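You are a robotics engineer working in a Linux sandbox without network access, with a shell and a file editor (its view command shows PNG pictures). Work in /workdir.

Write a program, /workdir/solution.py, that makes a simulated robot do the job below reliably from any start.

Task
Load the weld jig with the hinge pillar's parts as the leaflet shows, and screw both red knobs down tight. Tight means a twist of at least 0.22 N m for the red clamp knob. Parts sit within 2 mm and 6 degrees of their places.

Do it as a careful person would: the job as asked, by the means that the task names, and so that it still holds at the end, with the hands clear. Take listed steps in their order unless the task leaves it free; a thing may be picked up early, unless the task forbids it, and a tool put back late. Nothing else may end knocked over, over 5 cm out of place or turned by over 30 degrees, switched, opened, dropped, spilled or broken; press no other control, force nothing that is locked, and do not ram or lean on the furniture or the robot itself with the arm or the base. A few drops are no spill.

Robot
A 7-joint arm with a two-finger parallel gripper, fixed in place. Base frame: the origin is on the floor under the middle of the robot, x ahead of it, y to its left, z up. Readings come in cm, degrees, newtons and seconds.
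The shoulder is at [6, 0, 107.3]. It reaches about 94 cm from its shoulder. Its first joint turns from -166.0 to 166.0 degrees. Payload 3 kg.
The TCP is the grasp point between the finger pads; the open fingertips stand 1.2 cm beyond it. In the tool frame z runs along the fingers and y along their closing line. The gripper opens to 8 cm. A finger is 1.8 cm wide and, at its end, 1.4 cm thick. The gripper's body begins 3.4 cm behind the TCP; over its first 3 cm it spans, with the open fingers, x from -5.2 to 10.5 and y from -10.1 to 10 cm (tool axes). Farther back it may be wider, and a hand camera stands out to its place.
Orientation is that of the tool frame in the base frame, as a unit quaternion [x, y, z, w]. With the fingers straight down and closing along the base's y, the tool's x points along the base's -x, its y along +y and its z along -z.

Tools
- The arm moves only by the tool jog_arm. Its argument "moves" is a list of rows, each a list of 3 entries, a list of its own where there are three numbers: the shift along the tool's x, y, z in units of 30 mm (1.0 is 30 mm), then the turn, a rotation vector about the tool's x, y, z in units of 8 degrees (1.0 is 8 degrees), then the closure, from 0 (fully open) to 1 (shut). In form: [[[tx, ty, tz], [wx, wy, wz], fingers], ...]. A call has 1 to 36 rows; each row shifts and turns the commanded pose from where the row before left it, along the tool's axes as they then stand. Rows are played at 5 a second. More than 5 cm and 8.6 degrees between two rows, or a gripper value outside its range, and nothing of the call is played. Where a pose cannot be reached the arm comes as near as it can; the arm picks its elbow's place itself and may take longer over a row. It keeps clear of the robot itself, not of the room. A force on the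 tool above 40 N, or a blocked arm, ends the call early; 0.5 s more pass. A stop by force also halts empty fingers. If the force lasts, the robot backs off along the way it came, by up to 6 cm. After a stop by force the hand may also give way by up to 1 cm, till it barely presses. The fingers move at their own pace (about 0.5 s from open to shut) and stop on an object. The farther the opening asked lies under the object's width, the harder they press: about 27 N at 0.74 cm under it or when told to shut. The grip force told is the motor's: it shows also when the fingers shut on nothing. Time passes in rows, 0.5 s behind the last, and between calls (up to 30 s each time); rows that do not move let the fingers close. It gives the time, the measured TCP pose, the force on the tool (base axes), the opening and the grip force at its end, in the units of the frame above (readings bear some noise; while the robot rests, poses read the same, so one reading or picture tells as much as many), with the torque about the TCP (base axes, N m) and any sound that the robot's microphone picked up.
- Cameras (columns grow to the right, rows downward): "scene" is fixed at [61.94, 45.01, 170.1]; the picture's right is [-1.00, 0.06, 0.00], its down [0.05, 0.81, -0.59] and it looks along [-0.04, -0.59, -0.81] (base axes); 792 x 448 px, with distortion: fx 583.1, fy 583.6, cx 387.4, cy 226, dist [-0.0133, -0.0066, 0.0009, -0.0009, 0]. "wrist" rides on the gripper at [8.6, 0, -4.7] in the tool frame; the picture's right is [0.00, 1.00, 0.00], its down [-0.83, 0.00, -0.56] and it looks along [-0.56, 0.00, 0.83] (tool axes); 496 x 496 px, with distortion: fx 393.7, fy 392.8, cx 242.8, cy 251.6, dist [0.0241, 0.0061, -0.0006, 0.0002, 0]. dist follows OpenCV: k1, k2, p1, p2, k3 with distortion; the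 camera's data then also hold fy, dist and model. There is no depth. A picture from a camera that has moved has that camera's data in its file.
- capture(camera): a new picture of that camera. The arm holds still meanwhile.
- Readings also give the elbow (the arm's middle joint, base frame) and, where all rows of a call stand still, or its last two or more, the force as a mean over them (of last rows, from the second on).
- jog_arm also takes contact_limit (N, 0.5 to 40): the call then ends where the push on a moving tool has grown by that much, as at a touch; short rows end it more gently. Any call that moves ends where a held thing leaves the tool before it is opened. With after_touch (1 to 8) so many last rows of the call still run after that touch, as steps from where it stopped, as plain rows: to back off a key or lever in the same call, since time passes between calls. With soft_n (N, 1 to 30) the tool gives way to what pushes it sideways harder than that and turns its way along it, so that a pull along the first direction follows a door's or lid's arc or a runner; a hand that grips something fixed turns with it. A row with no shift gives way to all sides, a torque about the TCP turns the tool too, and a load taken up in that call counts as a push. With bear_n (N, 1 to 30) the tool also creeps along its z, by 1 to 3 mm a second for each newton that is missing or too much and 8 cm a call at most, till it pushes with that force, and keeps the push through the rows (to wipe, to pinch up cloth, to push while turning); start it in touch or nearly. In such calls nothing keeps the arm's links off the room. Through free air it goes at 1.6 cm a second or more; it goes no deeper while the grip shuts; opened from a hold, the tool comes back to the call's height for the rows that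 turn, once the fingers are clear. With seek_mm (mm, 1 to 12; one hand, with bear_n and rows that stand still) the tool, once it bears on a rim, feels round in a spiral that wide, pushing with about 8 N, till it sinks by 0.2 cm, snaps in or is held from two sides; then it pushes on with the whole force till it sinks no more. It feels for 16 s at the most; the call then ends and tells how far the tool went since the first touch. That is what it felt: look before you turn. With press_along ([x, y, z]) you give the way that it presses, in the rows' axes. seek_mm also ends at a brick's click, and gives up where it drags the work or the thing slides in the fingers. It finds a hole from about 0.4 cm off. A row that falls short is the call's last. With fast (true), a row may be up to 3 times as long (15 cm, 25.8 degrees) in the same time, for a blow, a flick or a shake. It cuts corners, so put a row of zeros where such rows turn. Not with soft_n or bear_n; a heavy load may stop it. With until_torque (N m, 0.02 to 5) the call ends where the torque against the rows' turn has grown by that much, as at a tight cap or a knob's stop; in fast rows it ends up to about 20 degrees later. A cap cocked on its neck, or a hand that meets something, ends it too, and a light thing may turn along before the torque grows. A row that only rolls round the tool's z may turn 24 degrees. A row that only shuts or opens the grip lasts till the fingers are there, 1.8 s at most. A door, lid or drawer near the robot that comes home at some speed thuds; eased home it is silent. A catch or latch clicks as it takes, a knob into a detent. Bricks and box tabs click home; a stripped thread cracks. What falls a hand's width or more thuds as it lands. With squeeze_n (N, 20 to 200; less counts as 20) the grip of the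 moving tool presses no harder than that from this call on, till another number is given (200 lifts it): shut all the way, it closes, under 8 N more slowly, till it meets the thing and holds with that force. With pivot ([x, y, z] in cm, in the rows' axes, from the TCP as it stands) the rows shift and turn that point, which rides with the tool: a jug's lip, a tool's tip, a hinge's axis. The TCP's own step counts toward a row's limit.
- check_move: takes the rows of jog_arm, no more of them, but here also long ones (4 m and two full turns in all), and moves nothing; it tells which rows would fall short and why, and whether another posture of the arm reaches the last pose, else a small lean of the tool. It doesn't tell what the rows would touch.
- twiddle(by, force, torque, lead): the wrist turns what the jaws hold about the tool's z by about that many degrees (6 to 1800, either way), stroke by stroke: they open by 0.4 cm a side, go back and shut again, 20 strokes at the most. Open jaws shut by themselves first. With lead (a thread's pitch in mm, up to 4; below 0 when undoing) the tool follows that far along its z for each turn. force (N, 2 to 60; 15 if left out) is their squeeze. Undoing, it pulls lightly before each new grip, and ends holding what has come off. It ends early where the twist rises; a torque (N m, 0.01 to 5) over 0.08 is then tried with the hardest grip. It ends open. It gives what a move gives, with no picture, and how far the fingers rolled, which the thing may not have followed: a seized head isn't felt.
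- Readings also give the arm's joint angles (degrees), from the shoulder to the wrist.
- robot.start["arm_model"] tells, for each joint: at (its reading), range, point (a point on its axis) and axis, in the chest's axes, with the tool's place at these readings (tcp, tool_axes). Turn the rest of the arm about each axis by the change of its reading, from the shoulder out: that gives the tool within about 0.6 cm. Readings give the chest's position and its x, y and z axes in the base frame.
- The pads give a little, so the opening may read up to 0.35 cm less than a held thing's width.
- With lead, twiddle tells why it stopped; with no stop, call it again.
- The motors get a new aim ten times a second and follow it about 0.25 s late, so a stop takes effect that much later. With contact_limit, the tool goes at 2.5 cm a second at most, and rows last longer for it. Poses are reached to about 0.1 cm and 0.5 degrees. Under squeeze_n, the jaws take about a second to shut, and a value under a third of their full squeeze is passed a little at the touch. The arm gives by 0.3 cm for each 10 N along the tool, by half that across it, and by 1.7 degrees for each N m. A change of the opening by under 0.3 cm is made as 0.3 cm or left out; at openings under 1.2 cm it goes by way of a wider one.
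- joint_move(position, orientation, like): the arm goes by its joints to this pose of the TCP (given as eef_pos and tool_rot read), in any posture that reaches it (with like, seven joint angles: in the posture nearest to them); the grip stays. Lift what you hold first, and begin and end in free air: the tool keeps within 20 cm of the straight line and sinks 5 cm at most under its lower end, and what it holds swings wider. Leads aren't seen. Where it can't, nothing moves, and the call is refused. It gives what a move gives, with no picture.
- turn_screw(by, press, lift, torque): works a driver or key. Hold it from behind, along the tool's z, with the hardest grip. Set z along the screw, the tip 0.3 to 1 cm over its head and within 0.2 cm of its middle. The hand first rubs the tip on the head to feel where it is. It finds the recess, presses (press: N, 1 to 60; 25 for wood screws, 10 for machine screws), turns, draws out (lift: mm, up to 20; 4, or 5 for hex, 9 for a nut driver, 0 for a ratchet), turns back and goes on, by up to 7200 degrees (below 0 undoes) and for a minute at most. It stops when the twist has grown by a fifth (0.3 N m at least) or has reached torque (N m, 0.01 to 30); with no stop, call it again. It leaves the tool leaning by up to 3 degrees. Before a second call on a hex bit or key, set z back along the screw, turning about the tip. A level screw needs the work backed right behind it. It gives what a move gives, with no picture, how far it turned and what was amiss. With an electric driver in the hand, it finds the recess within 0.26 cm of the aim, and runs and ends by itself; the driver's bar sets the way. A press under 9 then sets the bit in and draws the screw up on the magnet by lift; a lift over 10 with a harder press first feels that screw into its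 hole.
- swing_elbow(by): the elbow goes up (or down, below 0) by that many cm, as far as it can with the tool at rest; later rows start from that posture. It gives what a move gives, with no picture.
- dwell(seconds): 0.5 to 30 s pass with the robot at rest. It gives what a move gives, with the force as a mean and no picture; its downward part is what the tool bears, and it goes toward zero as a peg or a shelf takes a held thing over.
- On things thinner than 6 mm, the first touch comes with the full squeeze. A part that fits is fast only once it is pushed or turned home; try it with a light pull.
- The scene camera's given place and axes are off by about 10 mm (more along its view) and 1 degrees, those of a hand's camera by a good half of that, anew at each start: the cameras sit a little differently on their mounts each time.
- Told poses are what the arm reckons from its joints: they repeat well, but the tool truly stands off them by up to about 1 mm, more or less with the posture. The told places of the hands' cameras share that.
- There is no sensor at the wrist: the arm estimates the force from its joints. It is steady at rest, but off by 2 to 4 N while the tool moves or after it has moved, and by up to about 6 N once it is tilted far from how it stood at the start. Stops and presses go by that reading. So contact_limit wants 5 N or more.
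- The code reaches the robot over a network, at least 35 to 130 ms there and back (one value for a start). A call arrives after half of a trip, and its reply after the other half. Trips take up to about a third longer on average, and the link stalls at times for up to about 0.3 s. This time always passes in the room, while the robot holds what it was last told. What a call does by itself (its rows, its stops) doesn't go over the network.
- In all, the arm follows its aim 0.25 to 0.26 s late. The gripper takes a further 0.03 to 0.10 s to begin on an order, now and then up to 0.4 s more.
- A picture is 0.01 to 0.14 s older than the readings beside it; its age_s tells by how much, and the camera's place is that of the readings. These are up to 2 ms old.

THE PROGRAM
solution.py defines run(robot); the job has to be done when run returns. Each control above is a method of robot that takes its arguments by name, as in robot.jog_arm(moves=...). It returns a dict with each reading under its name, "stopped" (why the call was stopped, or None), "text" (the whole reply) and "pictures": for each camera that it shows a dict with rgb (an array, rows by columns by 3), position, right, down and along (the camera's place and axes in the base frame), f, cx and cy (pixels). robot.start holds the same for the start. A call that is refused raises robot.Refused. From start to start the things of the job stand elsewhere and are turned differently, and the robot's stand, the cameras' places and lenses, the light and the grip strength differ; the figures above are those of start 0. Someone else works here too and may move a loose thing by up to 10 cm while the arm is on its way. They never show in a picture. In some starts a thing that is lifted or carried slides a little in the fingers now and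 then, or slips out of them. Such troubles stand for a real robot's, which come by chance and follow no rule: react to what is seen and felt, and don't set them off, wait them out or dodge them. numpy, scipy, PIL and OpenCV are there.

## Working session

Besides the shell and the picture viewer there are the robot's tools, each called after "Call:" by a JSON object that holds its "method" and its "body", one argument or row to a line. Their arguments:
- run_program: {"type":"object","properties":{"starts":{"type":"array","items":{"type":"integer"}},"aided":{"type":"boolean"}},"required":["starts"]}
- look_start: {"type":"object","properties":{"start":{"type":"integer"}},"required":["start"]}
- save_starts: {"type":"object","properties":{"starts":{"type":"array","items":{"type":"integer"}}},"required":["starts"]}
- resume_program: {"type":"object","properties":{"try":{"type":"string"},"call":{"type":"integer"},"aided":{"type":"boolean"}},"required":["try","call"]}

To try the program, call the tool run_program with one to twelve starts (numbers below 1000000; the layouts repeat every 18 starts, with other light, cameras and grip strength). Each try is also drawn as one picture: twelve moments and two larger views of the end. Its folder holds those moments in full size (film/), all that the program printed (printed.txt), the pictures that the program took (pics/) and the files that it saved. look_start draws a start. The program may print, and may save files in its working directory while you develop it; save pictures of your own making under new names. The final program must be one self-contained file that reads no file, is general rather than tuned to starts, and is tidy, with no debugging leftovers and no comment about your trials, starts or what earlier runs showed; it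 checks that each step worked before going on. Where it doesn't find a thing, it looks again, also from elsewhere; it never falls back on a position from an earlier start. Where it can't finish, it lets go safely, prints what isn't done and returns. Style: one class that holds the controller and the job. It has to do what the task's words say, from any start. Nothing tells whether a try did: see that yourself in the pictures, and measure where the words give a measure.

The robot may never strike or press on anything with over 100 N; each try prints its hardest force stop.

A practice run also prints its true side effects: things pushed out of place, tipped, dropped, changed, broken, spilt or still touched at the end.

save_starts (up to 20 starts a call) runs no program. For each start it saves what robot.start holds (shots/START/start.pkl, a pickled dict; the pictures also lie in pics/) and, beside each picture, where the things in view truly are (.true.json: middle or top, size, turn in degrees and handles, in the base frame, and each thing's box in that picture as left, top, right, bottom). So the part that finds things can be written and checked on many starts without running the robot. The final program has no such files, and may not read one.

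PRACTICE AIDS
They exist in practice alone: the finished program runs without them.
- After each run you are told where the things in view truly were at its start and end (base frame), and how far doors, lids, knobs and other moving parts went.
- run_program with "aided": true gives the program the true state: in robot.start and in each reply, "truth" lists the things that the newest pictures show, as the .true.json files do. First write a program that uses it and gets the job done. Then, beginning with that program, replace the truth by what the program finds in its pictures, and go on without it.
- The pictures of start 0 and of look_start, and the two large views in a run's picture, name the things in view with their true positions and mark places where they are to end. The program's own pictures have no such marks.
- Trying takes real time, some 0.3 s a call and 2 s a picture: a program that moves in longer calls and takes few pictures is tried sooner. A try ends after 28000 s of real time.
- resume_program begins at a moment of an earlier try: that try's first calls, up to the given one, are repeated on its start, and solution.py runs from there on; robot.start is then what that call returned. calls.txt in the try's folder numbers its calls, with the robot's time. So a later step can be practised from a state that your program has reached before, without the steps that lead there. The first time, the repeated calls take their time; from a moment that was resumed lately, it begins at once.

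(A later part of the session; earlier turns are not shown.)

```bash
cd /workdir && cat src/c_vision.py src/d_find.py
```

```text
    # ---------------------------------------------------------------- pictures

    @staticmethod
    def told_eye(picture):
        axes = Rotation.from_matrix(np.c_[picture["right"], picture["down"], picture["along"]])
        return frame(picture["position"], axes.as_rotvec(degrees=True))

    def look(self):
        """Takes a wrist picture and derives its tints and its field of edge directions."""
        picture = self.robot.capture(camera="wrist")["pictures"]["wrist"]
        lens = np.array([[picture["f"], 0, picture["cx"]], [0, picture["fy"], picture["cy"]], [0, 0, 1.0]])
        rgb = np.asarray(picture["rgb"], np.float32)
        maps = cv2.initUndistortRectifyMap(lens, np.array(picture["dist"], float), None, lens,
                                           rgb.shape[1::-1], cv2.CV_32FC1)
        image = cv2.GaussianBlur(cv2.remap(rgb, *maps, cv2.INTER_CUBIC, borderMode=cv2.BORDER_REPLICATE), (0, 0), 0.6)
        smooth = np.maximum(cv2.GaussianBlur(image, (0, 0), 0.8), 0)
        across, down = (cv2.Sobel(smooth, -1, *order, scale=1 / 8) for order in ((1, 0), (0, 1)))
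        power = dot(across, across) + dot(down, down)
        floor = 5 * np.median(power) + (0.012 * smooth.mean(2)) ** 2 + 0.3
        field = (dot(across, across) - dot(down, down) + 2j * dot(across, down)) / (power + floor)
        levels = np.log(smooth + 8)
        eye = self.told_eye(picture)
        if self.held:
            self.held.pose = eye @ inv(self.camera) @ self.grasp.part
        return SimpleNamespace(image=image, field=field.astype(np.complex64), blurred={}, lens=lens, eye=eye,
                               tool=eye @ inv(self.camera), reading=self.tool, gap=self.state["finger_gap"],
                               red=levels[..., 0] - levels[..., 1], blue=levels[..., 2] - levels[..., 1])

    def project(self, view, points, pose=np.eye(4)):
        local = carry(inv(view.eye @ self.mount) @ pose, points)
        return local[..., :2] / np.maximum(local[..., 2:], 0.5) * np.diag(view.lens)[:2] + view.lens[:2, 2]

    def back_project(self, view, pixels, height):
        """Points at a height that show at these pixels."""
        eye = view.eye @ self.mount
        rays = np.c_[pixels, np.ones(len(pixels))] @ inv(view.lens).T @ eye[:3, :3].T
        return eye[:3, 3] + rays * (height - eye[2, 3]) / np.minimum(rays[:, 2:], -0.05)

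    @staticmethod
    def sample(layer, pixels):
        """Values of a picture's layer at pixels; zero outside the picture."""
        index = np.rint(pixels).astype(int)
        column, row = np.clip(index[..., 0], 0, layer.shape[1] - 1), np.clip(index[..., 1], 0, layer.shape[0] - 1)
        return layer[row, column] * ((column == index[..., 0]) & (row == index[..., 1]))

    @staticmethod
    def screened(points, eye, boxes, rods=(), margin=-0.012):
        """Which points lie behind boxes or rods, as seen from one eye or from an eye for each."""
        ray = eye - points
        ray[np.abs(ray) < 1e-9] = 1e-9
        cuts = ((boxes + (-margin, margin))[None] - points[:, None, :, None]) / ray[:, None, :, None]
        enter, leave = np.minimum(cuts[..., 0], cuts[..., 1]).max(2), np.maximum(cuts[..., 0], cuts[..., 1]).min(2)
        hidden = ((leave > enter) & (leave > 0) & (enter < 1)).any(1)
        for x, y, radius, low, high in rods:
            offset, square = points[:, :2] - (x, y), dot(ray[:, :2], ray[:, :2])
            nearest = -dot(offset, ray[:, :2]) / square
            chord = np.sqrt(np.maximum(nearest ** 2 - (dot(offset, offset) - (radius + margin) ** 2) / square, 0))
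            ends = np.sort((np.array([low - margin, high + margin]) - points[:, 2:]) / ray[:, 2:])
            enter, leave = np.maximum(nearest - chord, ends[:, 0]), np.minimum(nearest + chord, ends[:, 1])
            hidden |= (leave > enter) & (leave > 0) & (enter < 1)
        return hidden

    def finger_boxes(self, view):
        boxes = self.hand(view.gap)[:len(FINGER)].reshape(-1, 6)
        return np.reshape(paired(*boxes), (-1, 3, 2))

    def sketch(self, model, eye, creases=False):
        """Points and tangents on the edges, and on request the other lines, that a model shows to an eye."""
        lines = model.lines if creases else model.edges
        points, tangents = [lines[:, :3]], [lines[:, 3:]]
        for x, y, radius, low, high in model.rods:
            toward = eye[:2] - (x, y)
            heights = np.arange(low + 0.12, high - 0.2, 0.2)
            for side in (-1, 1):
                angle = np.radians(bearing(toward)) + side * np.arccos(min(1, radius / norm(toward)))
                points.append(grid([x + radius * np.cos(angle)], [y + radius * np.sin(angle)], heights))
                tangents.append(np.tile(UP, (len(heights), 1)))
        points, tangents = np.vstack(points), np.vstack(tangents)
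        shown = ~self.screened(points, eye, model.boxes, model.rods)
        return points[shown], tangents[shown]

    def hidden(self, points, eyes, without=None):
        """Which points lie behind known things, as seen from one eye or from an eye for each."""
        hidden, eyes = np.zeros(len(points), bool), np.atleast_2d(eyes)
        middle = points.mean(0)
        radius, way = norm(points - middle, axis=1).max(), unit(eyes.mean(0) - middle)
        for thing in self.things:
            model, own = MODELS[thing.kind], inv(thing.pose)
            aside = norm(np.cross(self.middle(thing.kind, thing.pose) - middle, way))
            if thing is not without and aside < model.radius + radius:
                hidden |= self.screened(carry(own, points), carry(own, eyes), model.boxes, model.rods, -0.06)
        return hidden

    def outline(self, view, thing, pose, creases=False):
        """Points and tangents on the edges of a thing that a picture would show at this pose."""
        eye = (view.eye @ self.mount)[None, :3, 3]
        points, tangents = self.sketch(MODELS[thing.kind], carry(inv(pose), eye)[0], creases)
        pixels = self.project(view, points, pose)
        shown = np.all((pixels > 4) & (pixels < np.array(view.field.shape[::-1]) - 5), axis=1)
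        if shown.any():
            shown &= ~self.hidden(carry(pose, points), eye[0], without=thing)
            shown &= ~self.screened(carry(inv(view.tool) @ pose, points), carry(inv(view.tool), eye)[0],
                                    self.finger_boxes(view), margin=0.08)
        return points[shown], tangents[shown]

    def normals(self, view, points, tangents, pose):
        pixels = self.project(view, points, pose)
        along = unit(self.project(view, points + 0.01 * tangents, pose) - pixels)
        return pixels, along[..., ::-1] * (-1, 1)

    def agreement(self, field, pixels, normals):
        """From 1 where a clear edge with that normal runs through a pixel, to -1 where it runs across."""
        return (self.sample(field, pixels) * (normals[..., 0] - 1j * normals[..., 1]) ** 2).real

    def match(self, view, thing, pose, reach):
        """Looks for the picture's edge within reach pixels of each point of a thing's outline."""
        points, tangents = self.outline(view, thing, pose)
        if len(points) < 12:
            return None
        pixels, normals = self.normals(view, points, tangents, pose)
        offsets = steps(reach + 1.5, 0.5)
        profile = 0
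        for side in (-1, 0, 1):
            spots = ((pixels + side * normals[:, ::-1] * (1, -1))[:, None] + offsets[:, None] * normals[:, None])
            profile = profile + cv2.remap(view.image, spots.astype(np.float32), None, cv2.INTER_CUBIC,
                                          borderMode=cv2.BORDER_REPLICATE)
        slope = norm(profile[:, 3:] - profile[:, :-3], axis=2)
        offsets = (offsets[3:] + offsets[:-3]) / 2
        peaks = (slope[:, 1:-1] >= slope[:, :-2]) & (slope[:, 1:-1] > slope[:, 2:])
        merit = peaks * np.sqrt(slope[:, 1:-1]) * np.exp(-0.5 * (offsets[1:-1] / (0.8 * reach)) ** 2)
        best = merit.argmax(1) + 1
        before, at, after = (slope[np.arange(len(best)), best + shift] for shift in (-1, 0, 1))
        miss = offsets[best] + np.clip(0.25 * (before - after) / np.minimum(before - 2 * at + after, -1e-6), -0.5, 0.5)
        found = pixels + miss[:, None] * normals
        weight = np.maximum(self.agreement(view.field, found, normals), 0) * peaks.any(1)
        return SimpleNamespace(view=view, points=points, normals=normals, found=found, weight=weight, miss=miss)

    def solve(self, matches, pose, prior, basis, spread, scale, calibrate=False):
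        """Pose that best explains matched edges and lies near the prior one. Its spread is given
        along and about the axes of a basis. On request the camera's mount is solved for as well."""
        spread = np.r_[spread[:3], np.radians(spread[3:]), [1, 1, 1, 0.02, 0.02, 0.02] if calibrate else [0] * 6]
        stiffness = 1 / np.maximum(spread, 1e-6) ** 2
        for _ in range(3):
            drift = [inv(basis) @ pose @ inv(prior) @ basis, self.mount if calibrate else np.eye(4)]
            drift = np.concatenate([np.r_[move[:3, 3], np.radians(turn_of(move))] for move in drift])
            hessian, gradient = np.diag(stiffness), stiffness * drift
            for seen in matches:
                eye = seen.view.eye @ self.mount
                local = carry(inv(eye) @ pose, seen.points)
                error = dot(self.project(seen.view, seen.points, pose) - seen.found, seen.normals)
                pull = seen.normals * np.diag(seen.view.lens)[:2] / local[:, 2:]
                pull = np.c_[pull, -dot(pull, local[:, :2]) / local[:, 2]]
                based = pull @ (inv(eye) @ basis)[:3, :3]
                rates = np.c_[based, np.cross(carry(inv(basis) @ pose, seen.points), based),
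                              -pull, -np.cross(local, pull)]
                weight = seen.weight ** 2 / (scale ** 2 + error ** 2) / 6
                hessian += rates.T @ (rates * weight[:, None])
                gradient += rates.T @ (weight * error)
            change = -np.linalg.solve(hessian, gradient)
            pose = basis @ frame(change[:3], np.degrees(change[3:6])) @ inv(basis) @ pose
            if calibrate:
                self.mount = self.mount @ frame(change[6:9], np.degrees(change[9:]))
        return pose

    def fit(self, views, thing, pose, spread, basis=None, prior=None, reaches=(6, 4, 3, 2), calibrate=False):
        """Draws a thing's outline onto the pictures' edges. Returns its pose and the share that fits."""
        basis = frame(pose[:3, 3]) if basis is None else basis
        prior = pose if prior is None else prior
        for reach in (*reaches, None):
            matches = [seen for view in views if (seen := self.match(view, thing, pose, reach or 2))]
            if not matches:
                return pose, 0.0
            if reach:
                pose = self.solve(matches, pose, prior, basis, spread, 0.25 * reach, calibrate)
        fits = np.concatenate([seen.weight * np.exp(-0.5 * seen.miss ** 2) for seen in matches])
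        return pose, float(fits.sum() / max(len(fits), 30))

    @staticmethod
    def blurred(view, blur):
        if blur not in view.blurred:
            view.blurred[blur] = sum(part * cv2.GaussianBlur(layer.copy(), (0, 0), blur) for part, layer in
                                     ((1, view.field.real), (1j, view.field.imag)))
        return view.blurred[blur]

    def scan(self, view, thing, typical, poses, blur):
        """Rough scores of many poses that all show the same edges as a typical one."""
        points, tangents = self.outline(view, thing, typical)
        if len(points) < 12:
            return np.zeros(len(poses))
        chosen = np.linspace(0, len(points) - 1, min(len(points), 120)).astype(int)
        normals = self.normals(view, points[chosen], tangents[chosen], typical)[1]
        return self.agreement(self.blurred(view, blur), self.project(view, points[chosen], poses), normals).mean(1)

    @staticmethod
    def distinct(model, poses, scores, count, apart):
        """The best poses that lie apart from each other."""
        corners = grid(*model.bounds) * ((0, 0, 1) if model.folds > 2 else 1)
        marks, chosen = carry(poses, corners), []
        free = np.isfinite(scores)
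        while free.any() and len(chosen) < count:
            chosen.append(np.where(free, scores, -np.inf).argmax())
            for twin in carry(poses[chosen[-1]] @ model.twins[:2], corners):
                free &= norm(marks - twin, axis=2).max(1) > apart
        return poses[chosen]

    def locate(self, view, thing, pose, spread, basis=None, step=0.15):
        """Finds a thing near a pose, up to twice its spread away. Returns its pose and the share that fits."""
        model = MODELS[thing.kind]
        basis = frame(pose[:3, 3]) if basis is None else basis
        turn_step = np.degrees(1.5 * step / model.radius)
        ranges = [steps(2 * limit, size) for limit, size in zip(spread, [step] * 3 + [turn_step] * 3)]
        widest = np.argsort([-len(values) for values in ranges])[:3]
        moves = grid(*(values if axis in widest else [0] for axis, values in enumerate(ranges)))
        poses = basis @ frame(moves[:, :3], moves[:, 3:]) @ inv(basis) @ pose
        scores = self.scan(view, thing, pose, poses, 2.0) - 0.004 * np.sum((moves / np.maximum(spread, 1e-6)) ** 2, 1)
        starts = [pose, *self.distinct(model, poses, scores, 3, 2 * step)]
        return max((self.fit([view], thing, start, spread, basis, pose) for start in starts), key=lambda fit: fit[1])

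    # ---------------------------------------------------------------- finding things

    def spot_jig(self, view):
        """Pose of the jig in a picture, from its two copper blocks, or None."""
        warm = cv2.morphologyEx((view.red - view.blue > 0.3).astype(np.uint8), cv2.MORPH_OPEN, np.ones((3, 3)))
        blocks = []
        for contour in cv2.findContours(warm, cv2.RETR_EXTERNAL, cv2.CHAIN_APPROX_SIMPLE)[0]:
            rim = self.back_project(view, contour[:, 0], self.bench + 2)[:, :2].astype(np.float32)
            middle, sides, _ = cv2.minAreaRect(rim)
            if 2.5 < min(sides) < 6 and 4.5 < max(sides) < 8.5:
                blocks.append(np.array([*middle, self.bench]))
        fits = []
        for first, second in combinations(blocks, 2):
            if abs(norm(first - second) - 21.2) < 2.5:
                middle = (first + second) / 2
                along = (first - second) * np.sign(np.cross(first - second, middle - self.shoulder)[2])
                pose = frame(middle, bearing(along) * UP)
                fits.append(self.locate(view, SimpleNamespace(kind="jig"), pose, (0.6, 0.6, 1, 1, 1, 2), step=0.3))
        pose, share = max(fits, key=lambda fit: fit[1], default=(None, 0))
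        return pose if share > 0.4 else None

    def find_jig(self):
        """Looks over the bench from high up until the jig shows."""
        for radius, direction in product((55, 70, 40), (10, 45, -25, 80, -60)):
            place = self.shoulder * (1, 1, 0) + carry(spin(direction), np.array([[radius, 0, self.bench]]))[0]
< truncated lines 245-378 >
...te(scores)
            scores[scores < 0.45] = -np.inf
            fits = [self.fit([view], probe, pose, (0.5, 0.5, 0, 0, 0, 8), reaches=(4, 3, 2))
                    for pose in self.distinct(model, poses, scores, 4, 3 * step)]
            for pose, share in sorted(fits, key=lambda fit: -fit[1]):
                if share > 0.5 and self.in_work_area(pose[:3, 3]) and not self.occupied(kind, pose):
                    self.note(kind, pose, share, examined=False)

    def note(self, kind, pose, share, examined):
        self.things.append(SimpleNamespace(kind=kind, pose=pose, share=share, examined=examined,
                                           staged=False, seat=None))

    def occupied(self, kind, pose):
        """Whether a part at this pose would overlap a known thing."""
        bodies = [carry(other.pose, np.vstack([MODELS[other.kind].body, MODELS[other.kind].middle]))
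                  for other in self.things]
        return self.distance(pose, MODELS[kind].bounds[None], np.vstack(bodies)) < 0.2

    @staticmethod
    def middle(kind, pose):
        return carry(pose, MODELS[kind].middle[None])[..., 0, :]

    def loose(self, kind):
        return [thing for thing in self.things if thing.kind == kind and thing.seat is None]

    def survey(self):
        """Looks along the bench and adds the parts that show, the large ones first and as many as are needed."""
        views = [self.look_at(self.on_jig(x, 2), 44, slants=(10, 25, 40)) for x in (-46, -23, 0, 23, 46)]
        for kind in sorted(SEATS, key=lambda kind: -np.prod(np.ptp(MODELS[kind].bounds, axis=1)[:2])):
            for view in filter(None, views):
                self.detect(view, kind)
            for surplus in sorted(self.loose(kind), key=lambda part: -part.share)[len(SEATS[kind]):]:
                self.forget(surplus)
        self.lost = None

    def strip(self, view, without=None):
        """Dims the lines of the known things in a picture's field of edge directions, so that they prove nothing."""
        along, across = grid(steps(4, 0.7), steps(2.1, 0.7)).T
        for thing in (thing for thing in self.things if thing is not without):
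            pixels, normals = self.normals(view, *self.outline(view, thing, thing.pose, creases=True), thing.pose)
            normals = normals[:, None]
            spots = pixels[:, None] + across[:, None] * normals + along[:, None] * normals[..., ::-1] * (1, -1)
            known = self.agreement(view.field, spots, normals) > 0.6 * np.abs(self.sample(view.field, spots))
            columns, rows = np.rint(spots[known]).astype(int).T
            view.field[rows, columns] *= 0.28 / np.maximum(np.abs(view.field[rows, columns]), 0.28)

    def votes(self, view, model, poses, places, step):
        """For each of a model's poses about one middle, how well its edges show when moved to each place."""
        eye, middle = view.eye @ self.mount, carry(poses[0], model.middle[None])
        cell = max(1, round(0.6 * step * view.lens[0, 0] / norm(middle - eye[:3, 3])))
        centre = self.project(view, middle)
        half = int(np.abs(self.project(view, model.hull, poses) - centre).max() / cell) + 2
        cells = np.rint(self.project(view, places) / cell).astype(int)
        first, last = cells.min(0), cells.max(0)
        pixels = np.stack(np.meshgrid(*map(np.arange, first - half, last + half + 1)), -1) * cell
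        disc = cv2.getStructuringElement(cv2.MORPH_ELLIPSE, (2 * cell + 1,) * 2)
        layers = [cv2.dilate((self.blurred(view, 0.8) * turn).real.astype(np.float32), disc)
                  for turn in np.exp(-0.25j * np.pi * np.arange(8))]
        layers = np.array([np.clip(self.sample(layer, pixels), 0.1, 0.6) - 0.35 for layer in layers], np.float32)
        windows = np.lib.stride_tricks.sliding_window_view(layers, (last - first + 1)[::-1], (1, 2))
        index = (cells - first) @ (1, last[0] - first[0] + 1)
        votes = np.zeros((len(poses), len(places)), np.float32)
        for i, pose in enumerate(poses):
            spots, normals = self.normals(view, *self.sketch(model, (inv(pose) @ eye)[:3, 3]), pose)
            columns, rows = np.rint((spots - centre) / cell).astype(int).T + half
            marked = np.zeros(windows.shape[:3], bool)
            marked[np.rint(bearing(normals) / 22.5).astype(int) % 8, rows, columns] = True
            votes[i] = windows[marked].sum(0).ravel()[index]
        return votes

    def evidence(self, views, thing, pose):
        """How much of a thing's outline shows in the pictures, less what is missing, as a share of its girth."""
        total = 0
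        for view in views:
            seen = self.match(view, thing, pose, 2)
            if seen:
                spots = seen.found - seen.miss[:, None] * seen.normals
                crowd = (norm(spots[:, None] - spots, axis=2) < 5).sum(1)
                scale = view.lens[0, 0] / norm(view.eye[:3, 3] - pose[:3, 3])
                total += np.sum((seen.weight * np.exp(-0.5 * seen.miss ** 2) - 0.35) / crowd) * 8 / scale
        return total / len(views) / (2 * np.pi * MODELS[thing.kind].radius)

    def likely_places(self, views, model, centre, step):
        """Points around a centre that are in sight and show a part's colour, and the highest top to lie on there."""
        cloud = self.obstacles()
        top = min(cloud[norm((cloud - centre)[:, :2], axis=1) < 10, 2].max(initial=self.bench), self.bench + 8)
        places = grid(steps(7, step), steps(7, step), np.arange(self.bench + 0.5, top + min(model.radius, 5.5), step))
        places[:, :2] += centre[:2]
        coloured = np.zeros(len(places))
        for view in views:
            mask = cv2.morphologyEx(self.mask(view, model.colour), cv2.MORPH_OPEN, np.ones((2, 2)))
            coloured += self.sample(cv2.dilate(mask, np.ones((21, 21))), self.project(view, places))
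        places = places[coloured >= 2]
        if len(places):
            places = places[~np.all([self.hidden(places + 0.3 * UP, view.eye[:3, 3]) for view in views], 0)]
        return places, top

    def guesses(self, views, kind, centre):
        """Yields the poses near a point, in any attitude, at which a part's edges show best, height by height."""
        model = MODELS[kind]
        step, angle = 0.14 * min(model.radius, 6), 15 if kind in RESTS else 7.5
        sides = [(tilt, side) for tilt in np.arange(0, 91 if kind == "tube" else 181 if kind in RESTS else 46, angle)
                 for side in np.linspace(0, 360 / model.folds,
                                         1 + int(359 / angle * np.sin(np.radians(tilt)) / model.folds), False)]
        attitudes = (spin(np.arange(0, 360, angle))[:, None] @ tipped(*np.transpose(sides))).reshape(-1, 4, 4)
        attitudes = attitudes @ frame(-model.middle)
        depths = -carry(attitudes, model.hull)[..., 2].min(1)
        all_places, top = self.likely_places(views, model, centre, step)
        levels = (all_places[:, 2] - self.bench) // 4
        for places in (all_places[levels == level] for level in np.unique(levels)):
            resting = np.abs(places[:, 2] - depths[:, None] - (self.bench + top) / 2) < (top - self.bench) / 2 + step
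            middle = np.array([*centre[:2], places[:, 2].mean()])
            poses, resting = frame(middle) @ attitudes[resting.any(1)], resting[resting.any(1)]
            if len(poses):
                votes = sum(self.votes(view, model, poses, places, step) for view in views)
                votes[~resting] = -np.inf
                poses[:, :3, 3] += places[votes.argmax(1)] - middle
                yield from self.distinct(model, poses, votes.max(1), 12, step + 0.15 * model.radius)

    def settle(self, kind, pose):
        """The nearest pose in which a part rests on the bench, if that is close by; else None."""
        model, down = MODELS[kind], -pose[2, :3]
        rests = np.concatenate([tipped(*rest[:2]) @ model.twins for rest in [(0, 0), *RESTS.get(kind, [])]])
        rest = -rests[(-rests[:, 2, :3] @ down).argmax(), 2, :3]
        angle = angle_between(rest, down)
        pose = pose @ frame(model.middle, unit(np.cross(rest, down)) * angle) @ frame(-model.middle)
        height = carry(pose, model.hull)[:, 2].min() - self.bench
        return raised(pose, -height) if angle < 18 and height < 0.8 else None

    def possible(self, kind, pose):
        """Whether a part at this pose would lie on something and cut through nothing."""
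        model, cut = MODELS[kind], []
        for corners in model.corners:
            spokes = carry(raised(pose, 0.3), np.vstack([corners.mean(0), 0.8 * corners + 0.2 * corners.mean(0)]))
            own = [(carry(inv(thing.pose), spokes), MODELS[thing.kind].boxes) for thing in self.things]
            cut.append(np.any([self.screened(ends[1:], ends[0], boxes) for ends, boxes in own], 0).mean())
        height = carry(pose, model.hull)[:, 2].min() - self.bench
        gap = min(height, -self.lifts(pose[None], model.bounds[None], self.obstacles(), 0.1)[0])
        return height > -0.4 and gap < 0.4 and np.mean(cut) < 0.15

    def recognise(self, views, kind, centre):
        """Finds a part that lies in any attitude near a point. Returns its pose and the evidence for it.
        The open seats are tried first, and a rest on the bench is likelier than any other pose."""
        probe, fits = SimpleNamespace(kind=kind), []
        seated = [self.fit(views, probe, seat, (0.1, 0.1, 0.1, 1, 1, 1), reaches=(4, 3, 2))
                  for seat in map(self.seat_pose, self.open_seats(kind)) if norm((seat[:3, 3] - centre)[:2]) < 9]
        for view in views:
            self.strip(view)
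        for pose, share in seated:
            if share > 0.55 and self.evidence(views, probe, pose) > 0:
                return pose, share
        for guess in self.guesses(views, kind, centre):
            rough = self.fit(views, probe, guess, (1, 1, 1, 15, 15, 15), frame(self.middle(kind, guess)),
                             reaches=(9, 7, 5, 4))[0]
            for pose, spread, bonus in ((rough, (0.3, 0.3, 0.3, 5, 5, 5), 0),
                                        (self.settle(kind, rough), (0.5, 0.5, 0, 0, 0, 8), 0.05)):
                if pose is not None:
                    pose = self.fit(views, probe, pose, spread, frame(self.middle(kind, pose)))[0]
                    if self.possible(kind, pose):
                        fits.append((pose, self.evidence(views, probe, pose) + bonus))
        return max(fits, key=lambda fit: fit[1], default=(None, 0))

    def examine(self, kind, place):
        """Looks at a place from three sides for a part of a kind, however it lies; tells whether one was found.
        A faint or far find is looked at once more."""
        model, centre, finds = MODELS[kind], np.array([*place[:2], self.bench + 2]), []
        self.set_fingers(8)
        for again in (False, True):
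            views = [self.look_at(centre, 19 + 1.8 * model.radius - 4 * again, slants=slants, headings=headings)
                     for slants, headings in (((0, 15, 30), (180, 150, 210, 340)), ((30, 40, 20), range(90, 151, 15)),
                                              ((30, 40, 20), range(210, 301, 15)))]
            finds.append(self.recognise(list(filter(None, views)), kind, centre))
            pose, evidence = finds[-1]
            if evidence < 0.03 or (evidence > 0.25 and norm(self.middle(kind, pose) - centre) < 6):
                break
            centre = self.middle(kind, pose)
        pose, evidence = max(finds, key=lambda find: find[1])
        if evidence > 0.08:
            self.note(kind, pose @ spin(bearing(-pose[2, :3]) * (model.folds > 2)), 1.0, examined=True)
        return evidence > 0.08

    def missing(self, kind):
        return sum(thing.kind == kind for thing in self.things) < len(SEATS[kind])

    def forget(self, thing):
        self.things = [other for other in self.things if other is not thing]
        self.lost = np.array([*self.middle(thing.kind, thing.pose)[:2], self.bench])

    def leads(self, kind, lost):
        """Yields places where a missing part may be: where it went missing, wherever
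        pictures of the bench show its colour, the nearest first, and on the jig."""
        places = [self.on_jig(x, y) for x, y in product((-12, 12, -35, 35, -52, 52), (-8, 14))]
        along_jig = [self.on_jig(x, 0) for x in (0, -12, 12)]
        if lost is not None:
            yield lost
            places = sorted([lost, *places], key=lambda place: norm(place - lost))
        for number, place in enumerate(places):
            view = self.look_at(place, 38, slants=(10, 25, 40))
            if view:
                patches = [self.back_project(view, patch, self.bench + 1) for patch in self.patches(view, kind, 0.3)[1]]
                spots = [each.mean(0) for each in patches if np.ptp(each, axis=0).max() < 2 * MODELS[kind].radius + 4]
                yield from sorted(filter(self.in_work_area, spots), key=lambda spot: norm(spot - place))
            if number == 0 and lost is not None:
                yield from sorted((spot for spot in along_jig if norm(spot - lost) < 16),
                                  key=lambda spot: norm(spot - lost))
        yield from along_jig

    def search(self, kind):
        """Looks for a part that went missing or, if none did, for all of the kind that are not known."""
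        lost, self.lost, tried = self.lost, None, []
        if lost is None and not self.missing(kind):
            return
        for place in self.leads(kind, lost):
            if all(norm((place - other)[:2]) > 3.5 for other in tried):
                if not self.examine(kind, place):
                    tried.append(place)
                elif lost is not None or not self.missing(kind):
                    return

    def free_spot(self, thing):
        """A place for a thing, well within reach, where a picture shows bare bench, or None."""
        radius = min(MODELS[thing.kind].radius, 9)
        spots = carry(self.jig.pose, grid(steps(44, 2), steps(12, 2) + 2, [0]))
        spots = spots[np.abs(norm((spots - self.shoulder)[:, :2], axis=1) - 56) < 14]
        room = norm(spots[:, None, :2] - self.obstacles()[::5, :2], axis=2).min(1) - radius
        merit = np.minimum(room, 10) - 0.05 * sum(norm(spots - each.pose[:3, 3], axis=1) for each in (thing, self.jig))
        disc = np.vstack([circle(0, 0, ring, 0, 40) for ring in np.arange(0.5, radius + 3, 0.5)])
        for _ in range(4):
            looked_at = spots[merit.argmax()]
            view = self.look_at(looked_at, 38, slants=(10, 25, 40))
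            if view:
                bare = self.sample(self.mask(view, "bench"), self.project(view, spots[:, None] + disc)).mean(1) > 0.99
                if (bare & (room > 2)).any():
                    return spots[np.where(bare & (room > 2), merit, -np.inf).argmax()]
            merit[norm(spots - looked_at, axis=1) < 12] -= 100
        return None
```

```bash
cd /workdir && cat src/e_plan.py src/f_job.py; cat ed.py; cat t_n.py
```

```text
    # ---------------------------------------------------------------- choosing a grasp

    def grasps(self, kind, grip):
        """Tool poses on a pair of faces, in the part's frame, and what each costs in firmness."""
        axis, middle, length, height, _ = grip
        folds = MODELS[kind].folds
        faces = frame(middle, {"x": (0, 0, 90), "y": (0, 0, 0), "z": (90, 0, 0)}[axis])
        along, upward, pitch, flip = grid(steps(min(length, 3) + 0.5, 0.5 if length > 1 else 0.2),
                                          steps(height + 1.05, 0.15 if height < 2.5 else 0.4),
                                          np.arange(0, 15 if folds > 2 and axis == "z" else 360, 7.5),
                                          [0] if folds > 1 and axis != "z" and not any(middle[:2]) else (0, 180)).T
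        tools = frame(np.c_[along, 0 * along, upward]) @ spin(flip) @ frame(turn=(180, 0, 0))
        tools = tools @ frame(turn=np.outer(pitch, (0, 1, 0)))
        pad = grid(steps(0.8, 0.2), [0], np.arange(-0.5, 1.11, 0.2))
        spots = np.abs(carry(tools, pad))
        touch = np.clip(0.5 + ((length, height) - spots[..., ::2]) / 0.2, 0, 1).prod(-1)
        area = touch.sum(1)
        centres = touch @ pad / np.maximum(area, 1e-6)[:, None]
        tools = faces @ tools
        lever = dot(carry(tools, centres[:, None])[:, 0] - MODELS[kind].body.mean(0), faces[:3, 0])
        cost = 4 * (1 - area / area.max()) ** 2 + 0.8 * norm(centres - (0, 0, 0.3), axis=1) ** 2
        cost += 1.5 * centres[:, 0] ** 2 + (1.5 if kind == "channel" else 0.08) * lever ** 2
        firm = area > 0.35 * area.max()
        return tools[firm], cost[firm]

    @staticmethod
    def tightness(room):
        return np.where(room < 0.1, np.inf, 8 * np.maximum(0, 0.35 - room) ** 2 + 0.8 * np.maximum(0, 0.6 - room) ** 2)

    def stances(self, poses, tools, boxes, cloud, lean):
        """The ways to have the tool at each grasp of a part that may lie at any of some poses."""
        stances = poses[:, None].astype(np.float32) @ tools.astype(np.float32)
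        cost = np.full(stances.shape[:2], np.inf)
        usable = (stances[..., 2, 2] < -np.cos(np.radians(lean))) & (self.headroom(stances, boxes) > 0.1)
        chosen = stances[usable]
        heading, tilt = self.unfold(chosen)[:, 3], norm(self.unfold(chosen)[:, 4:], axis=1)
        cost[usable] = (self.strain(chosen) + tilt / 60 + (tilt / 60) ** 2 + np.abs(heading - 180) / 300
                        + self.tightness(self.headroom(chosen, boxes) + 0.15))
        near = norm(cloud[:, None, :2] - np.unique(poses[:, :2, 3].round(), axis=0), axis=2).min(1) < 30
        return SimpleNamespace(poses=stances, cost=cost, boxes=boxes, cloud=cloud[near], room=np.full(cost.shape, 0.6))

    def cheapest(self, cost, sides):
        """The grasp, and its stance on each side, with the least cost. The room around a stance is
        only measured once it leads; the point that comes nearest is then held against all the others."""
        for _ in range(400):
            totals = [side.cost + self.tightness(side.room) for side in sides]
            total = cost + sum(each.min(0) for each in totals)
            best = total.argmin()
            if not np.isfinite(total[best]):
                break
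            choice, settled = [each[:, best].argmin() for each in totals], True
            for side, each, stance in zip(sides, totals, choice):
                apart = self.distances(side.poses[stance, best], side.boxes, side.cloud)
                if apart.min(initial=np.inf) < side.room[stance, best] - 0.02:
                    live = np.isfinite(each + total)
                    nearest = self.distances(side.poses[live], side.boxes, side.cloud[[apart.argmin()]])[:, 0]
                    side.room[live] = np.minimum(side.room[live], nearest)
                    settled = False
            if settled:
                return total[best], best, choice
        return None

    def plan(self, thing, grip, goals, prices, leans, slack=1.2, skew=(0, 0, 0)):
        """Best way to take a thing by a pair of faces and to set it down at one of the goal poses, or None.
        Each goal has its price; the tool may lean so far where it takes and where it puts. The fingers come down
        with some slack; with a skew they are turned by that much to the faces, and turn the thing as they close."""
        model, width, spread = MODELS[thing.kind], grip[4], thing.kind == "channel"
        take, release = (2.6, 3.4) if spread else (max(width + slack, 1.3), max(width + 0.7, 1.3))
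        take = min(8, take + norm(skew) / 15)
        tools, cost = self.grasps(thing.kind, grip)
        closing = tools[0, :3, 1]
        starts = thing.pose @ model.twins
        if thing.kind == "tube" and thing.pose[2, 2] < 0.5:
            starts = np.concatenate([starts, starts @ frame(2 * model.middle, (180, 0, 0))])
        starts = starts[np.abs(starts[:, 2, :3] @ closing) < 0.8]
        ends = (goals[:, None] @ model.twins).reshape(-1, 4, 4)
        kept = np.unique(ends.round(3) + 0, axis=0, return_index=True)[1]
        kept = kept[np.abs(ends[kept, 2, :3] @ closing) < (0.03 if model.folds > 2 and grip[0] != "z" else 0.36)]
        if not len(starts) or not len(kept):
            return None
        ends, goal = ends[kept], kept // model.folds
        askew = tools.copy()
        askew[:, :3, :3] = (frame(turn=skew) @ tools)[:, :3, :3]
        cloud = self.obstacles(without=thing)
        taking = self.stances(starts, askew, self.hand(width, take), cloud, leans[0])
        able = np.isfinite(taking.cost).any(0)
        if not able.any():
            return None
        tools, askew, cost = tools[able], askew[able], cost[able]
        taking.poses, taking.cost, taking.room = taking.poses[:, able], taking.cost[:, able], taking.room[:, able]
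        putting = self.stances(raised(ends, 0.1), tools, self.hand(width, release), cloud, leans[1])
        putting.cost += prices[goal, None]
        across = np.abs(dot(model.surface - grip[1], closing))
        beside = across < width / 2 + 1.2 if spread else across > width / 2 + 0.05
        checks = [(tools, self.hand(take, take if spread else width)[:len(FINGER)], model.surface[beside]),
                  (tools, PALM, model.surface)] + [(askew, self.hand(take), model.surface)] * any(skew)
        sides = [SimpleNamespace(poses=poses[None], cost=np.zeros((1, len(tools))), boxes=boxes, cloud=points,
                                 room=np.full((1, len(tools)), 0.6)) for poses, boxes, points in checks]
        found = self.cheapest(cost + 0.7 * self.setbacks * self.dice.random(len(cost)), [taking, putting, *sides])
        if not found:
            return None
        total, best, (start, end, *_) = found
        return SimpleNamespace(cost=total + norm(skew) / 15, start=starts[start], end=ends[end], goal=goal[end],
                               tool=askew[best], part=inv(tools[best]), width=width, take=take, release=release)

    def plan_fitting(self, thing, seats):
        """Best way to bring a thing straight to one of the seats, or None."""
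        goals = np.array([self.seat_pose(seat) for seat in seats])
        prices = 0.01 * norm((goals - thing.pose)[:, :3, 3], axis=1)
        return self.plan(thing, GRIPS[thing.kind][0], goals, prices, (55, 10 if thing.kind == "knob" else 55))

    def landings(self, thing, closing):
        """Yields poses over a level top in which a thing can be let go, and their prices. It may be left
        turned about the fingers' closing line, short of a rest, as long as it falls into that rest by itself."""
        model = MODELS[thing.kind]
        for tilt, side, moves in [(0, 0, 0)] + RESTS.get(thing.kind, []) * (not self.stands(thing)):
            rest = min(tipped(tilt, side) @ model.twins, key=lambda twin: round(abs(twin[2, :3] @ closing), 3))
            for short in (0, 15, -15, 30, -30, 45, -45, 58, -58, 68, -68):
                angles = np.copysign(np.arange(abs(short) + 8), short)
                poses = rest @ frame(turn=np.outer(angles, closing)) @ frame(-model.balance)
                heights = -carry(poses, model.hull)[..., 2].min(1)
                if short == 0 or np.all(np.diff(heights[3:]) > 0):
                    for fall in (0, 1.2):
                        yield raised(poses[abs(short)], heights[abs(short)] + fall), 10 * moves + abs(short) / 25 + fall

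    def plan_staging(self, thing, spot):
        """Best way to move a thing to a spot on the bench, as near to upright as can be, or None.
        A tipped part is best left with its top toward the robot. If the fingers find no room,
        they are tried less wide open, and then askew."""
        upward, plans = thing.pose[2, :3], []
        for slack, angle in ((1.2, 0), (0.5, 0), (1, 15), (1, 30)):
            for number, grip in enumerate(GRIPS[thing.kind]):
                closing = np.eye(3)["xyz".index(grip[0])]
                poses, prices = map(np.array, zip(*self.landings(thing, closing)))
                goals = (frame(spot) @ spin(np.arange(0, 360, 45))[:, None] @ poses).reshape(-1, 4, 4)
                outward = np.maximum(goals[:, :3, 2] @ unit((spot - self.shoulder) * (1, 1, 0)) + 0.5, 0)
                prices = np.tile(prices, 8) + 2 * outward * (np.tile(prices, 8) >= 10) + (number > 0)
                axes = [upward, -upward, np.cross(closing, upward), np.cross(upward, closing)]
                for axis in axes if angle else axes[:1]:
                    plans.append(self.plan(thing, grip, goals, prices, (80, 95), slack, angle * unit(axis)))
                best = min(filter(None, plans), key=lambda plan: plan.cost, default=None)
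                if best and best.cost < 3:
                    break
            if best or thing.kind == "channel":
                break
        return best

    def touches(self, own, balance):
        """Tool poses at which the tips of the shut pads press on a thing's points from above, the best first:
        low down and near its balance. To reach a far thing they lean outward, and touch it on its near half."""
        hand, inward = self.hand(0), unit((self.shoulder - balance) * (1, 1, 0))
        pads, side = hand[:1] * np.array([[1], [0.3], [1]]), np.cross(UP, inward)
        near, aside, heading, lean = np.r_[grid(steps(1.2, 0.4), steps(1.2, 0.4), np.arange(90, 361, 22.5), [0]),
                                           grid(np.arange(-1.2, 6, 0.2), steps(1.2, 0.4), [360], (20, 35, 48))].T
        offsets = np.outer(near, inward) + np.outer(aside, side)
        tools = self.fold(np.c_[balance + offsets, heading, np.outer(lean, side[:2])])
        lift, on_pads, drawn = (np.maximum(self.lifts(frame(way * inward) @ tools, boxes, own, -0.05), -9)
                                for way, boxes in ((0, hand[:1]), (0, pads), (0.4, pads)))
        tools = raised(tools, lift + 0.05)
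        height = self.headroom(tools, hand)
        cost = self.strain(tools) + norm(offsets, axis=1) + self.tightness(height) + height
        cost += 0.05 * lean + (10 + lean) * (lift - np.minimum(on_pads, drawn))
        cost += self.setbacks * self.dice.random(len(cost))
        return [tool for tool in tools[np.argsort(cost)[:min(np.isfinite(cost).sum(), 600)]]
                if self.distance(tool, hand[1:], own) > 0]

    def plan_nudge(self, thing):
        """A pose at which the shut fingers touch the top of a thing, and a shift that
        draws it from there to where it has more room and is within reach; or None."""
        model, hand = MODELS[thing.kind], self.hand(0)
        own, balance = carry(thing.pose, model.surface), carry(thing.pose, model.balance[None])[0]
        cloud = self.obstacles(without=thing)
        cloud = cloud[(cloud[:, 2] > own[:, 2].min() + 0.35) & (norm(cloud - balance, axis=1) < 30)]
        tools = self.touches(own, balance)
        shifts = np.vstack([circle(0, 0, length, 0, 16) for length in (1.5, 3, 4.5)])
        room = [np.min(norm((cloud - balance - shift)[:, :2], axis=1) - cloud[:, 2] + balance[2], initial=8)
                for shift in shifts]
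        merit = room + 0.1 * norm(shifts, axis=1) + 0.5 * self.setbacks * self.dice.random(len(shifts))
        merit -= 3 * np.maximum(norm((balance + shifts - self.shoulder)[:, :2], axis=1) - 80, 0)
        inner = balance + 0.9 * (own - balance) + 0.15 * UP
        for shift in shifts[np.argsort(-merit)]:
            if self.hidden(inner, inner + shift, thing).mean() < 0.05 and self.in_work_area(balance + shift, 4):
                way = frame(np.outer(np.linspace(0, 1, 5), shift))
                for tool in tools:
                    if all(self.distance(step @ tool, hand, cloud) > 0.15 for step in way):
                        return tool, shift
        return None

    def stands(self, thing):
        """Whether a part stands upright on the bench."""
        return thing.pose[2, 2] > 0.999 and thing.pose[2, 3] < self.bench + 0.1

    def seat_pose(self, seat):
        return self.jig.pose @ frame(seat[:3], seat[3] * UP)

    # ---------------------------------------------------------------- handling a part

    def holding(self):
        """Whether the fingers' gap is that of the held part."""
        width = self.grasp.width
        return max(0.4 * width, width - 0.5) < self.state["finger_gap"] < width + 0.5

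    def measure_hold(self, wide=True):
        """Measures how the held part lies in the fingers; tells whether those of its edges that are in sight fit."""
        view, thing = self.look(), self.held
        if len(self.outline(view, thing, thing.pose)[0]) < 20:
            return True
        steady = self.fit([view], thing, thing.pose, [0.03] * 3 + [0.5] * 3, view.tool, reaches=(3, 2))[1]
        pose, share = self.locate(view, thing, thing.pose, (0.3, 0.1, 0.3, 2, 4, 2), view.tool)
        if share < 0.55 and wide:
            wider = self.locate(view, thing, thing.pose, (0.8, 0.1, 0.8, 2, 10, 2), view.tool, step=0.22)
            pose, share = wider if wider[1] > share + 0.1 else (pose, share)
        if share > max(steady + 0.1, 0.4 if wide else 0.55):
            thing.pose, self.grasp.part = pose, inv(view.tool) @ pose
        return max(share, steady) > 0.4

    def check_hold(self):
        """Whether the held part is felt and seen in the fingers."""
        return self.holding() and self.measure_hold()

    def holding_at(self, pose):
        """The tool's pose that puts the held part at a pose."""
        return pose @ inv(self.grasp.part)

    def let_go(self):
        """Frees the held part and draws the hand back from it."""
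        self.set_fingers(self.grasp.release)
        self.held.pose, self.held = self.tool @ self.grasp.part, None
        self.glide(frame(3 * self.way_out(self.tool, self.grasp.release)) @ self.aim, 0.6)
        self.glide(raised(self.aim @ frame((0, 0, -2)), 2))

    def set_down(self, tool):
        """Takes the tool to a pose where the held part touches down, and lets go.
        Tells whether the part was still in the fingers then."""
        if self.holding() and not self.travel(raised(tool, 3)) and self.holding():
            tool = raised(self.aim, self.bench + 1.3 - self.aim[2, 3])
        if self.holding() and self.feel(raised(tool, 0.8)):
            self.feel(raised(tool, 0.05), 0.25)
        kept = self.holding()
        self.let_go()
        return kept

    def put_back(self):
        """Gives up a hold. The part, if it is still there, goes back to where it was taken; it is then looked for."""
        thing = self.held
        self.setbacks += self.holding()
        self.set_down(self.grasp.start @ self.grasp.tool)
        self.forget(thing)

    def pick(self, thing, plan):
        """Looks at a part from close by, grips it as planned and lifts it; tells whether it is in the fingers."""
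        self.set_fingers(plan.take)
        if not self.travel(raised(plan.start @ plan.tool @ frame((0, 0, -4)), 4)):
            self.setbacks += 1
            return False
        pose, share = self.locate(self.look(), thing, plan.start, (0.5, 0.5, 0, 0, 0, 4))
        if share < (0.35 if thing.examined else 0.72 if MODELS[thing.kind].folds == 1 else 0.5):
            self.forget(thing)
            return False
        thing.pose = plan.start = pose
        grip = pose @ plan.tool
        back = self.way_out(grip, plan.take)
        self.glide(frame(4 * back) @ grip)
        if self.feel(frame(0.8 * back) @ grip):
            self.feel(grip, 0.25)
        if not self.near(self.tool, grip, 0.35, 3):
            self.glide(frame(5 * back) @ self.aim, 0.8)
            self.setbacks += 1
            self.forget(thing)
            return False
        self.set_fingers(5.6 if thing.kind == "channel" else 0)
        self.held, self.grasp = thing, plan
        miss = (inv(self.tool) @ grip)[:3, 3]
        plan.part = frame(miss * (1, 0, 1)) @ plan.part
        if self.holding() and self.feel(raised(self.aim, 3), 0.5, 16):
            if self.check_hold():
                return True
            self.put_back()
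        else:
            self.setbacks += 1
            self.let_go()
            self.forget(thing)
        return False

    def nudge(self, thing):
        """Draws a part that the fingers can't get round into the open, with their tips on its top."""
        plan = self.plan_nudge(thing)
        if plan:
            tool, shift = plan
            self.set_fingers(0)
            if self.travel(raised(tool, 3)):
                if not self.feel(raised(tool, -1.2), 0.25):
                    self.rise(-0.2)
                    self.feel(frame(shift) @ self.aim, 0.3, 15)
                self.rise(4)

    def stage(self, thing):
        """Moves a part that can't go straight to its seat to a spot where it is easier to take."""
        spot = self.free_spot(thing)
        plan = self.plan_staging(thing, spot) if spot is not None else None
        if not plan:
            self.nudge(thing)
            self.setbacks += 1
            self.forget(thing)
        elif self.pick(thing, plan):
            if self.travel(self.holding_at(raised(plan.end, 3))):
                self.measure_hold()
            if self.set_down(self.holding_at(plan.end)) and plan.end[2, 2] > 0.999:
                thing.pose, thing.staged, thing.examined = plan.end, True, False
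            else:
                self.forget(thing)

    def is_seated(self, kind, pose, seat, slack=1.0):
        model = MODELS[kind]
        offset = max(inv(seat) @ pose @ model.twins, key=np.trace)
        turn = turn_of(offset) * (1, 1, model.folds <= 2)
        return norm(offset[:2, 3]) < 0.25 * slack and abs(offset[2, 3]) < 0.28 * slack and norm(turn) < 4 * slack

    def has_room(self, tool):
        """Whether the hand can stand at a pose and open there."""
        boxes = self.hand(self.grasp.width, self.grasp.release)
        return np.isfinite(self.strain(tool, 4)) and self.distance(tool, boxes, self.obstacles()) > -0.05

    def lower(self, pose):
        """Lowers the held part from the tips of its pins to a pose; tells whether it went down.
        Where it rubs on the way, it is eased a little and goes on."""
        kind, goal = self.held.kind, self.holding_at(raised(pose, 0.1))
        if self.feel(raised(goal, ENTRY[kind] - 1), 0.2):
            for shift in circle(0, 0, 0.05, 0.15, 4):
                if self.feel(goal, 0.35, 8) or not self.holding() or self.near(self.tool, goal, 0.25, 3):
                    break
                goal = self.holding_at(raised(frame(shift * (1, 1, 0)) @ pose, 0.1))
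                self.glide(raised(goal, self.tool[2, 3] - goal[2, 3] + shift[2]))
        if not self.holding():
            return False
        self.measure_hold(wide=False)
        return self.is_seated(kind, self.held.pose, raised(self.grasp.end, 0.1), 1.4)

    def start_thread(self, pose):
        """Sets the held knob on its stud and turns it a little; a light pull tells whether it took."""
        self.feel(self.holding_at(raised(pose, 0.2)), 0.15)
        height = (self.tool @ self.grasp.part)[2, 3] - pose[2, 3] - 0.08
        turned = self.holding_at(raised(pose, height) @ spin(np.arange(0, -61, -6)))
        return (self.holding() and not self.follow(turned)
                and not self.feel(raised(self.aim, 0.8), 0.1) and self.holding())

    def insert(self):
        """Carries the held part over its seat and brings it onto the pins, trying again if it catches."""
        kind, end = self.held.kind, self.grasp.end
        hover = raised(end, max(ENTRY[kind] + 1, self.bench + 6.2 - end[2, 3]))
        if not self.travel(self.holding_at(hover)):
            return False
        for shift in [(0, 0, 0), (0, 0, 0), *circle(0, 0, 0.17, 0, 4)]:
            if not self.check_hold() or not self.has_room(self.holding_at(raised(end, 0.1))):
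                return False
            pose = frame(shift) @ end
            self.glide(self.holding_at(frame(shift) @ hover), 1.0)
            if self.holding() and self.feel(self.holding_at(raised(pose, ENTRY[kind] + 0.35))):
                if self.start_thread(pose) if kind == "knob" else self.lower(pose):
                    return True
            if self.holding():
                self.rise(self.holding_at(hover)[2, 3] - self.aim[2, 3], 0.5)
        return False

    def tighten(self, seat):
        """Screws down the knob that stands on a stud; tells whether the twist rose as asked."""
        self.set_fingers(5.2)
        centred = self.fold(np.array([*raised(seat, 2.7)[:3, 3], 180, 0, 0]))
        if not self.travel(raised(centred, 4)) or not self.feel(centred):
            return False
        roll = self.state["joint angles"][6]
        for torque in KNOB_TORQUES:
            self.state = self.robot.twiddle(by=1800, lead=1.25, torque=torque)
            if self.state["stopped"]:
                break
        tight = "twist" in (self.state["stopped"] or "")
        self.aim = self.tool
        rolled = self.state["joint angles"][6] - roll
        rolled += (turn_of(inv(centred) @ self.aim)[2] - rolled + 180) % 360 - 180
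        self.follow(self.aim @ spin(np.linspace(0, -rolled, int(abs(rolled) / 7) + 2)))
        self.rise(5)
        return tight

    def inspect(self, thing, seat):
        """Looks whether a part sits on its seat, from elsewhere too if need be."""
        for headings in (None, (120, 150), (210, 240)):
            view = self.look_at(seat[:3, 3], 18, slants=(15, 30), headings=headings) if headings else self.look()
            if view:
                pose, share = self.locate(view, thing, seat, (0.2, 0.2, 0.2, 2, 2, 3))
                self.strip(view, without=thing)
                if share > 0.5 and self.is_seated(thing.kind, pose, seat) and self.evidence([view], thing, pose) > 0:
                    return True
        return False

    # ---------------------------------------------------------------- the job

    def open_seats(self, kind):
        taken = [thing.seat for thing in self.things if thing.kind == kind]
        return [seat for seat in SEATS[kind] if seat not in taken]

    def seat_under(self, thing):
        """The open seat that a part is found on, or None. A knob may stand anywhere on its thread."""
        for seat in self.open_seats(thing.kind):
            for height in (0, 0.5, 1) if thing.kind == "knob" else [0]:
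                if self.is_seated(thing.kind, thing.pose, raised(self.seat_pose(seat), height), 1.2):
                    return seat
        return None

    def bring(self, thing):
        """Takes a part to one of the open seats and returns that seat; or, failing that, nearer to being fitted."""
        seats = self.open_seats(thing.kind)
        plan = self.plan_fitting(thing, seats) if self.stands(thing) or thing.kind == "channel" else None
        if not plan or plan.cost > 7 + 5 * thing.staged + 2 * self.setbacks:
            self.stage(thing)
        elif self.pick(thing, plan):
            if not self.insert():
                self.put_back()
                return None
            self.let_go()
            if thing.kind == "knob" or self.inspect(thing, plan.end):
                return seats[plan.goal]
            self.setbacks += 1
            self.forget(thing)
        return None

    def advance(self, thing):
        """One attempt to get a loose part fitted."""
        seat = self.seat_under(thing) or self.bring(thing)
        if seat:
            pose = self.seat_pose(seat)
            if thing.kind != "knob" or (self.tighten(pose) and self.inspect(thing, pose)):
                thing.pose, thing.seat, self.setbacks = pose, seat, 0
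            else:
                self.setbacks += 1
                self.forget(thing)

    def load(self, kind):
        """Fills all seats of a kind, first with the parts that have fallen; tells whether that worked."""
        for _ in range(3 * len(SEATS[kind]) + 14):
            if not self.open_seats(kind) or self.setbacks > 7:
                break
            if self.lost is not None or not self.loose(kind):
                self.search(kind)
            if self.loose(kind):
                self.advance(max(self.loose(kind), key=lambda part: (not self.stands(part), part.staged, part.share)))
            else:
                self.setbacks += 3
        return not self.open_seats(kind)

    def work(self):
        """Does the job; returns what could not be done, or None."""
        if not self.find_jig():
            return "the jig was not found"
        self.find_leaflet()
        if not self.calibrate():
            return "the jig could not be measured"
        self.survey()
        for kind in SEATS:
            self.search(kind)
        for step, kind in enumerate(SEATS):
            if not self.load(kind):
                return "not fitted: " + ", ".join(list(SEATS)[step:])
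        return None

    def run(self):
        try:
            undone = self.work()
        except self.robot.Refused as refusal:
            undone = f"the robot refused a move ({refusal})"
        self.aim = self.tool
        if self.held:
            self.put_back()
        self.rise(max(0, self.bench + 22 - self.aim[2, 3]), 2)
        print(f"Not done: {undone}." if undone else "The jig is loaded and both knobs are tight.")


def run(robot):
    JigLoader(robot).run()
def sub(path, old, new, count=1):
    s=open(path).read()
    assert s.count(old)>=1, (path, old[:60])
    open(path,'w').write(s.replace(old,new,count))
def between(path, a, b, new):
    s=open(path).read(); i=s.index(a); j=s.index(b,i) if b else len(s)
    open(path,'w').write(s[:i]+new+s[j:])
A,B,C,D,P,F=['src/'+n+'.py' for n in 'a_head b_motion c_vision d_find e_plan f_job'.split()];H='dev/hooks.py'
from rv import *
import time,resource
for a in sys.argv[1:]:
    run,n=a.split(':');l=[l for l in load(run) if l['n']==int(n)][0];j=job(l);r=l['rec'];m=MODELS[r['kind']];pose=r['pose']
    th=SimpleNamespace(kind=r['kind'],pose=pose,seat=None);j.things.append(th);t=time.time()
    p=j.plan_nudge(th)
    print(a,'NONE' if not p else (j.unfold(p[0]).round(1),carry(inv(pose)@p[0],np.array([[0,0,1.2]])).round(1),p[1].round(1),j.strain(p[0]),j.headroom(p[0],j.hand(0))),time.time()-t,resource.getrusage(0).ru_maxrss/1e3)
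    c=j.middle(th.kind,pose);c[2]=j.bench+2
    for d in (19+1.8*m.radius,15+1.8*m.radius):
      print([ (len(j.viewpoints(c,d,s,h)),len(j.viewpoints(c,d+6,(45,55),h))) for s,h in (((0, 15, 30), (180, 150, 210, 340)), ((30, 40, 20), range(90, 151, 15)),((30, 40, 20), range(210, 301, 15)))])
```

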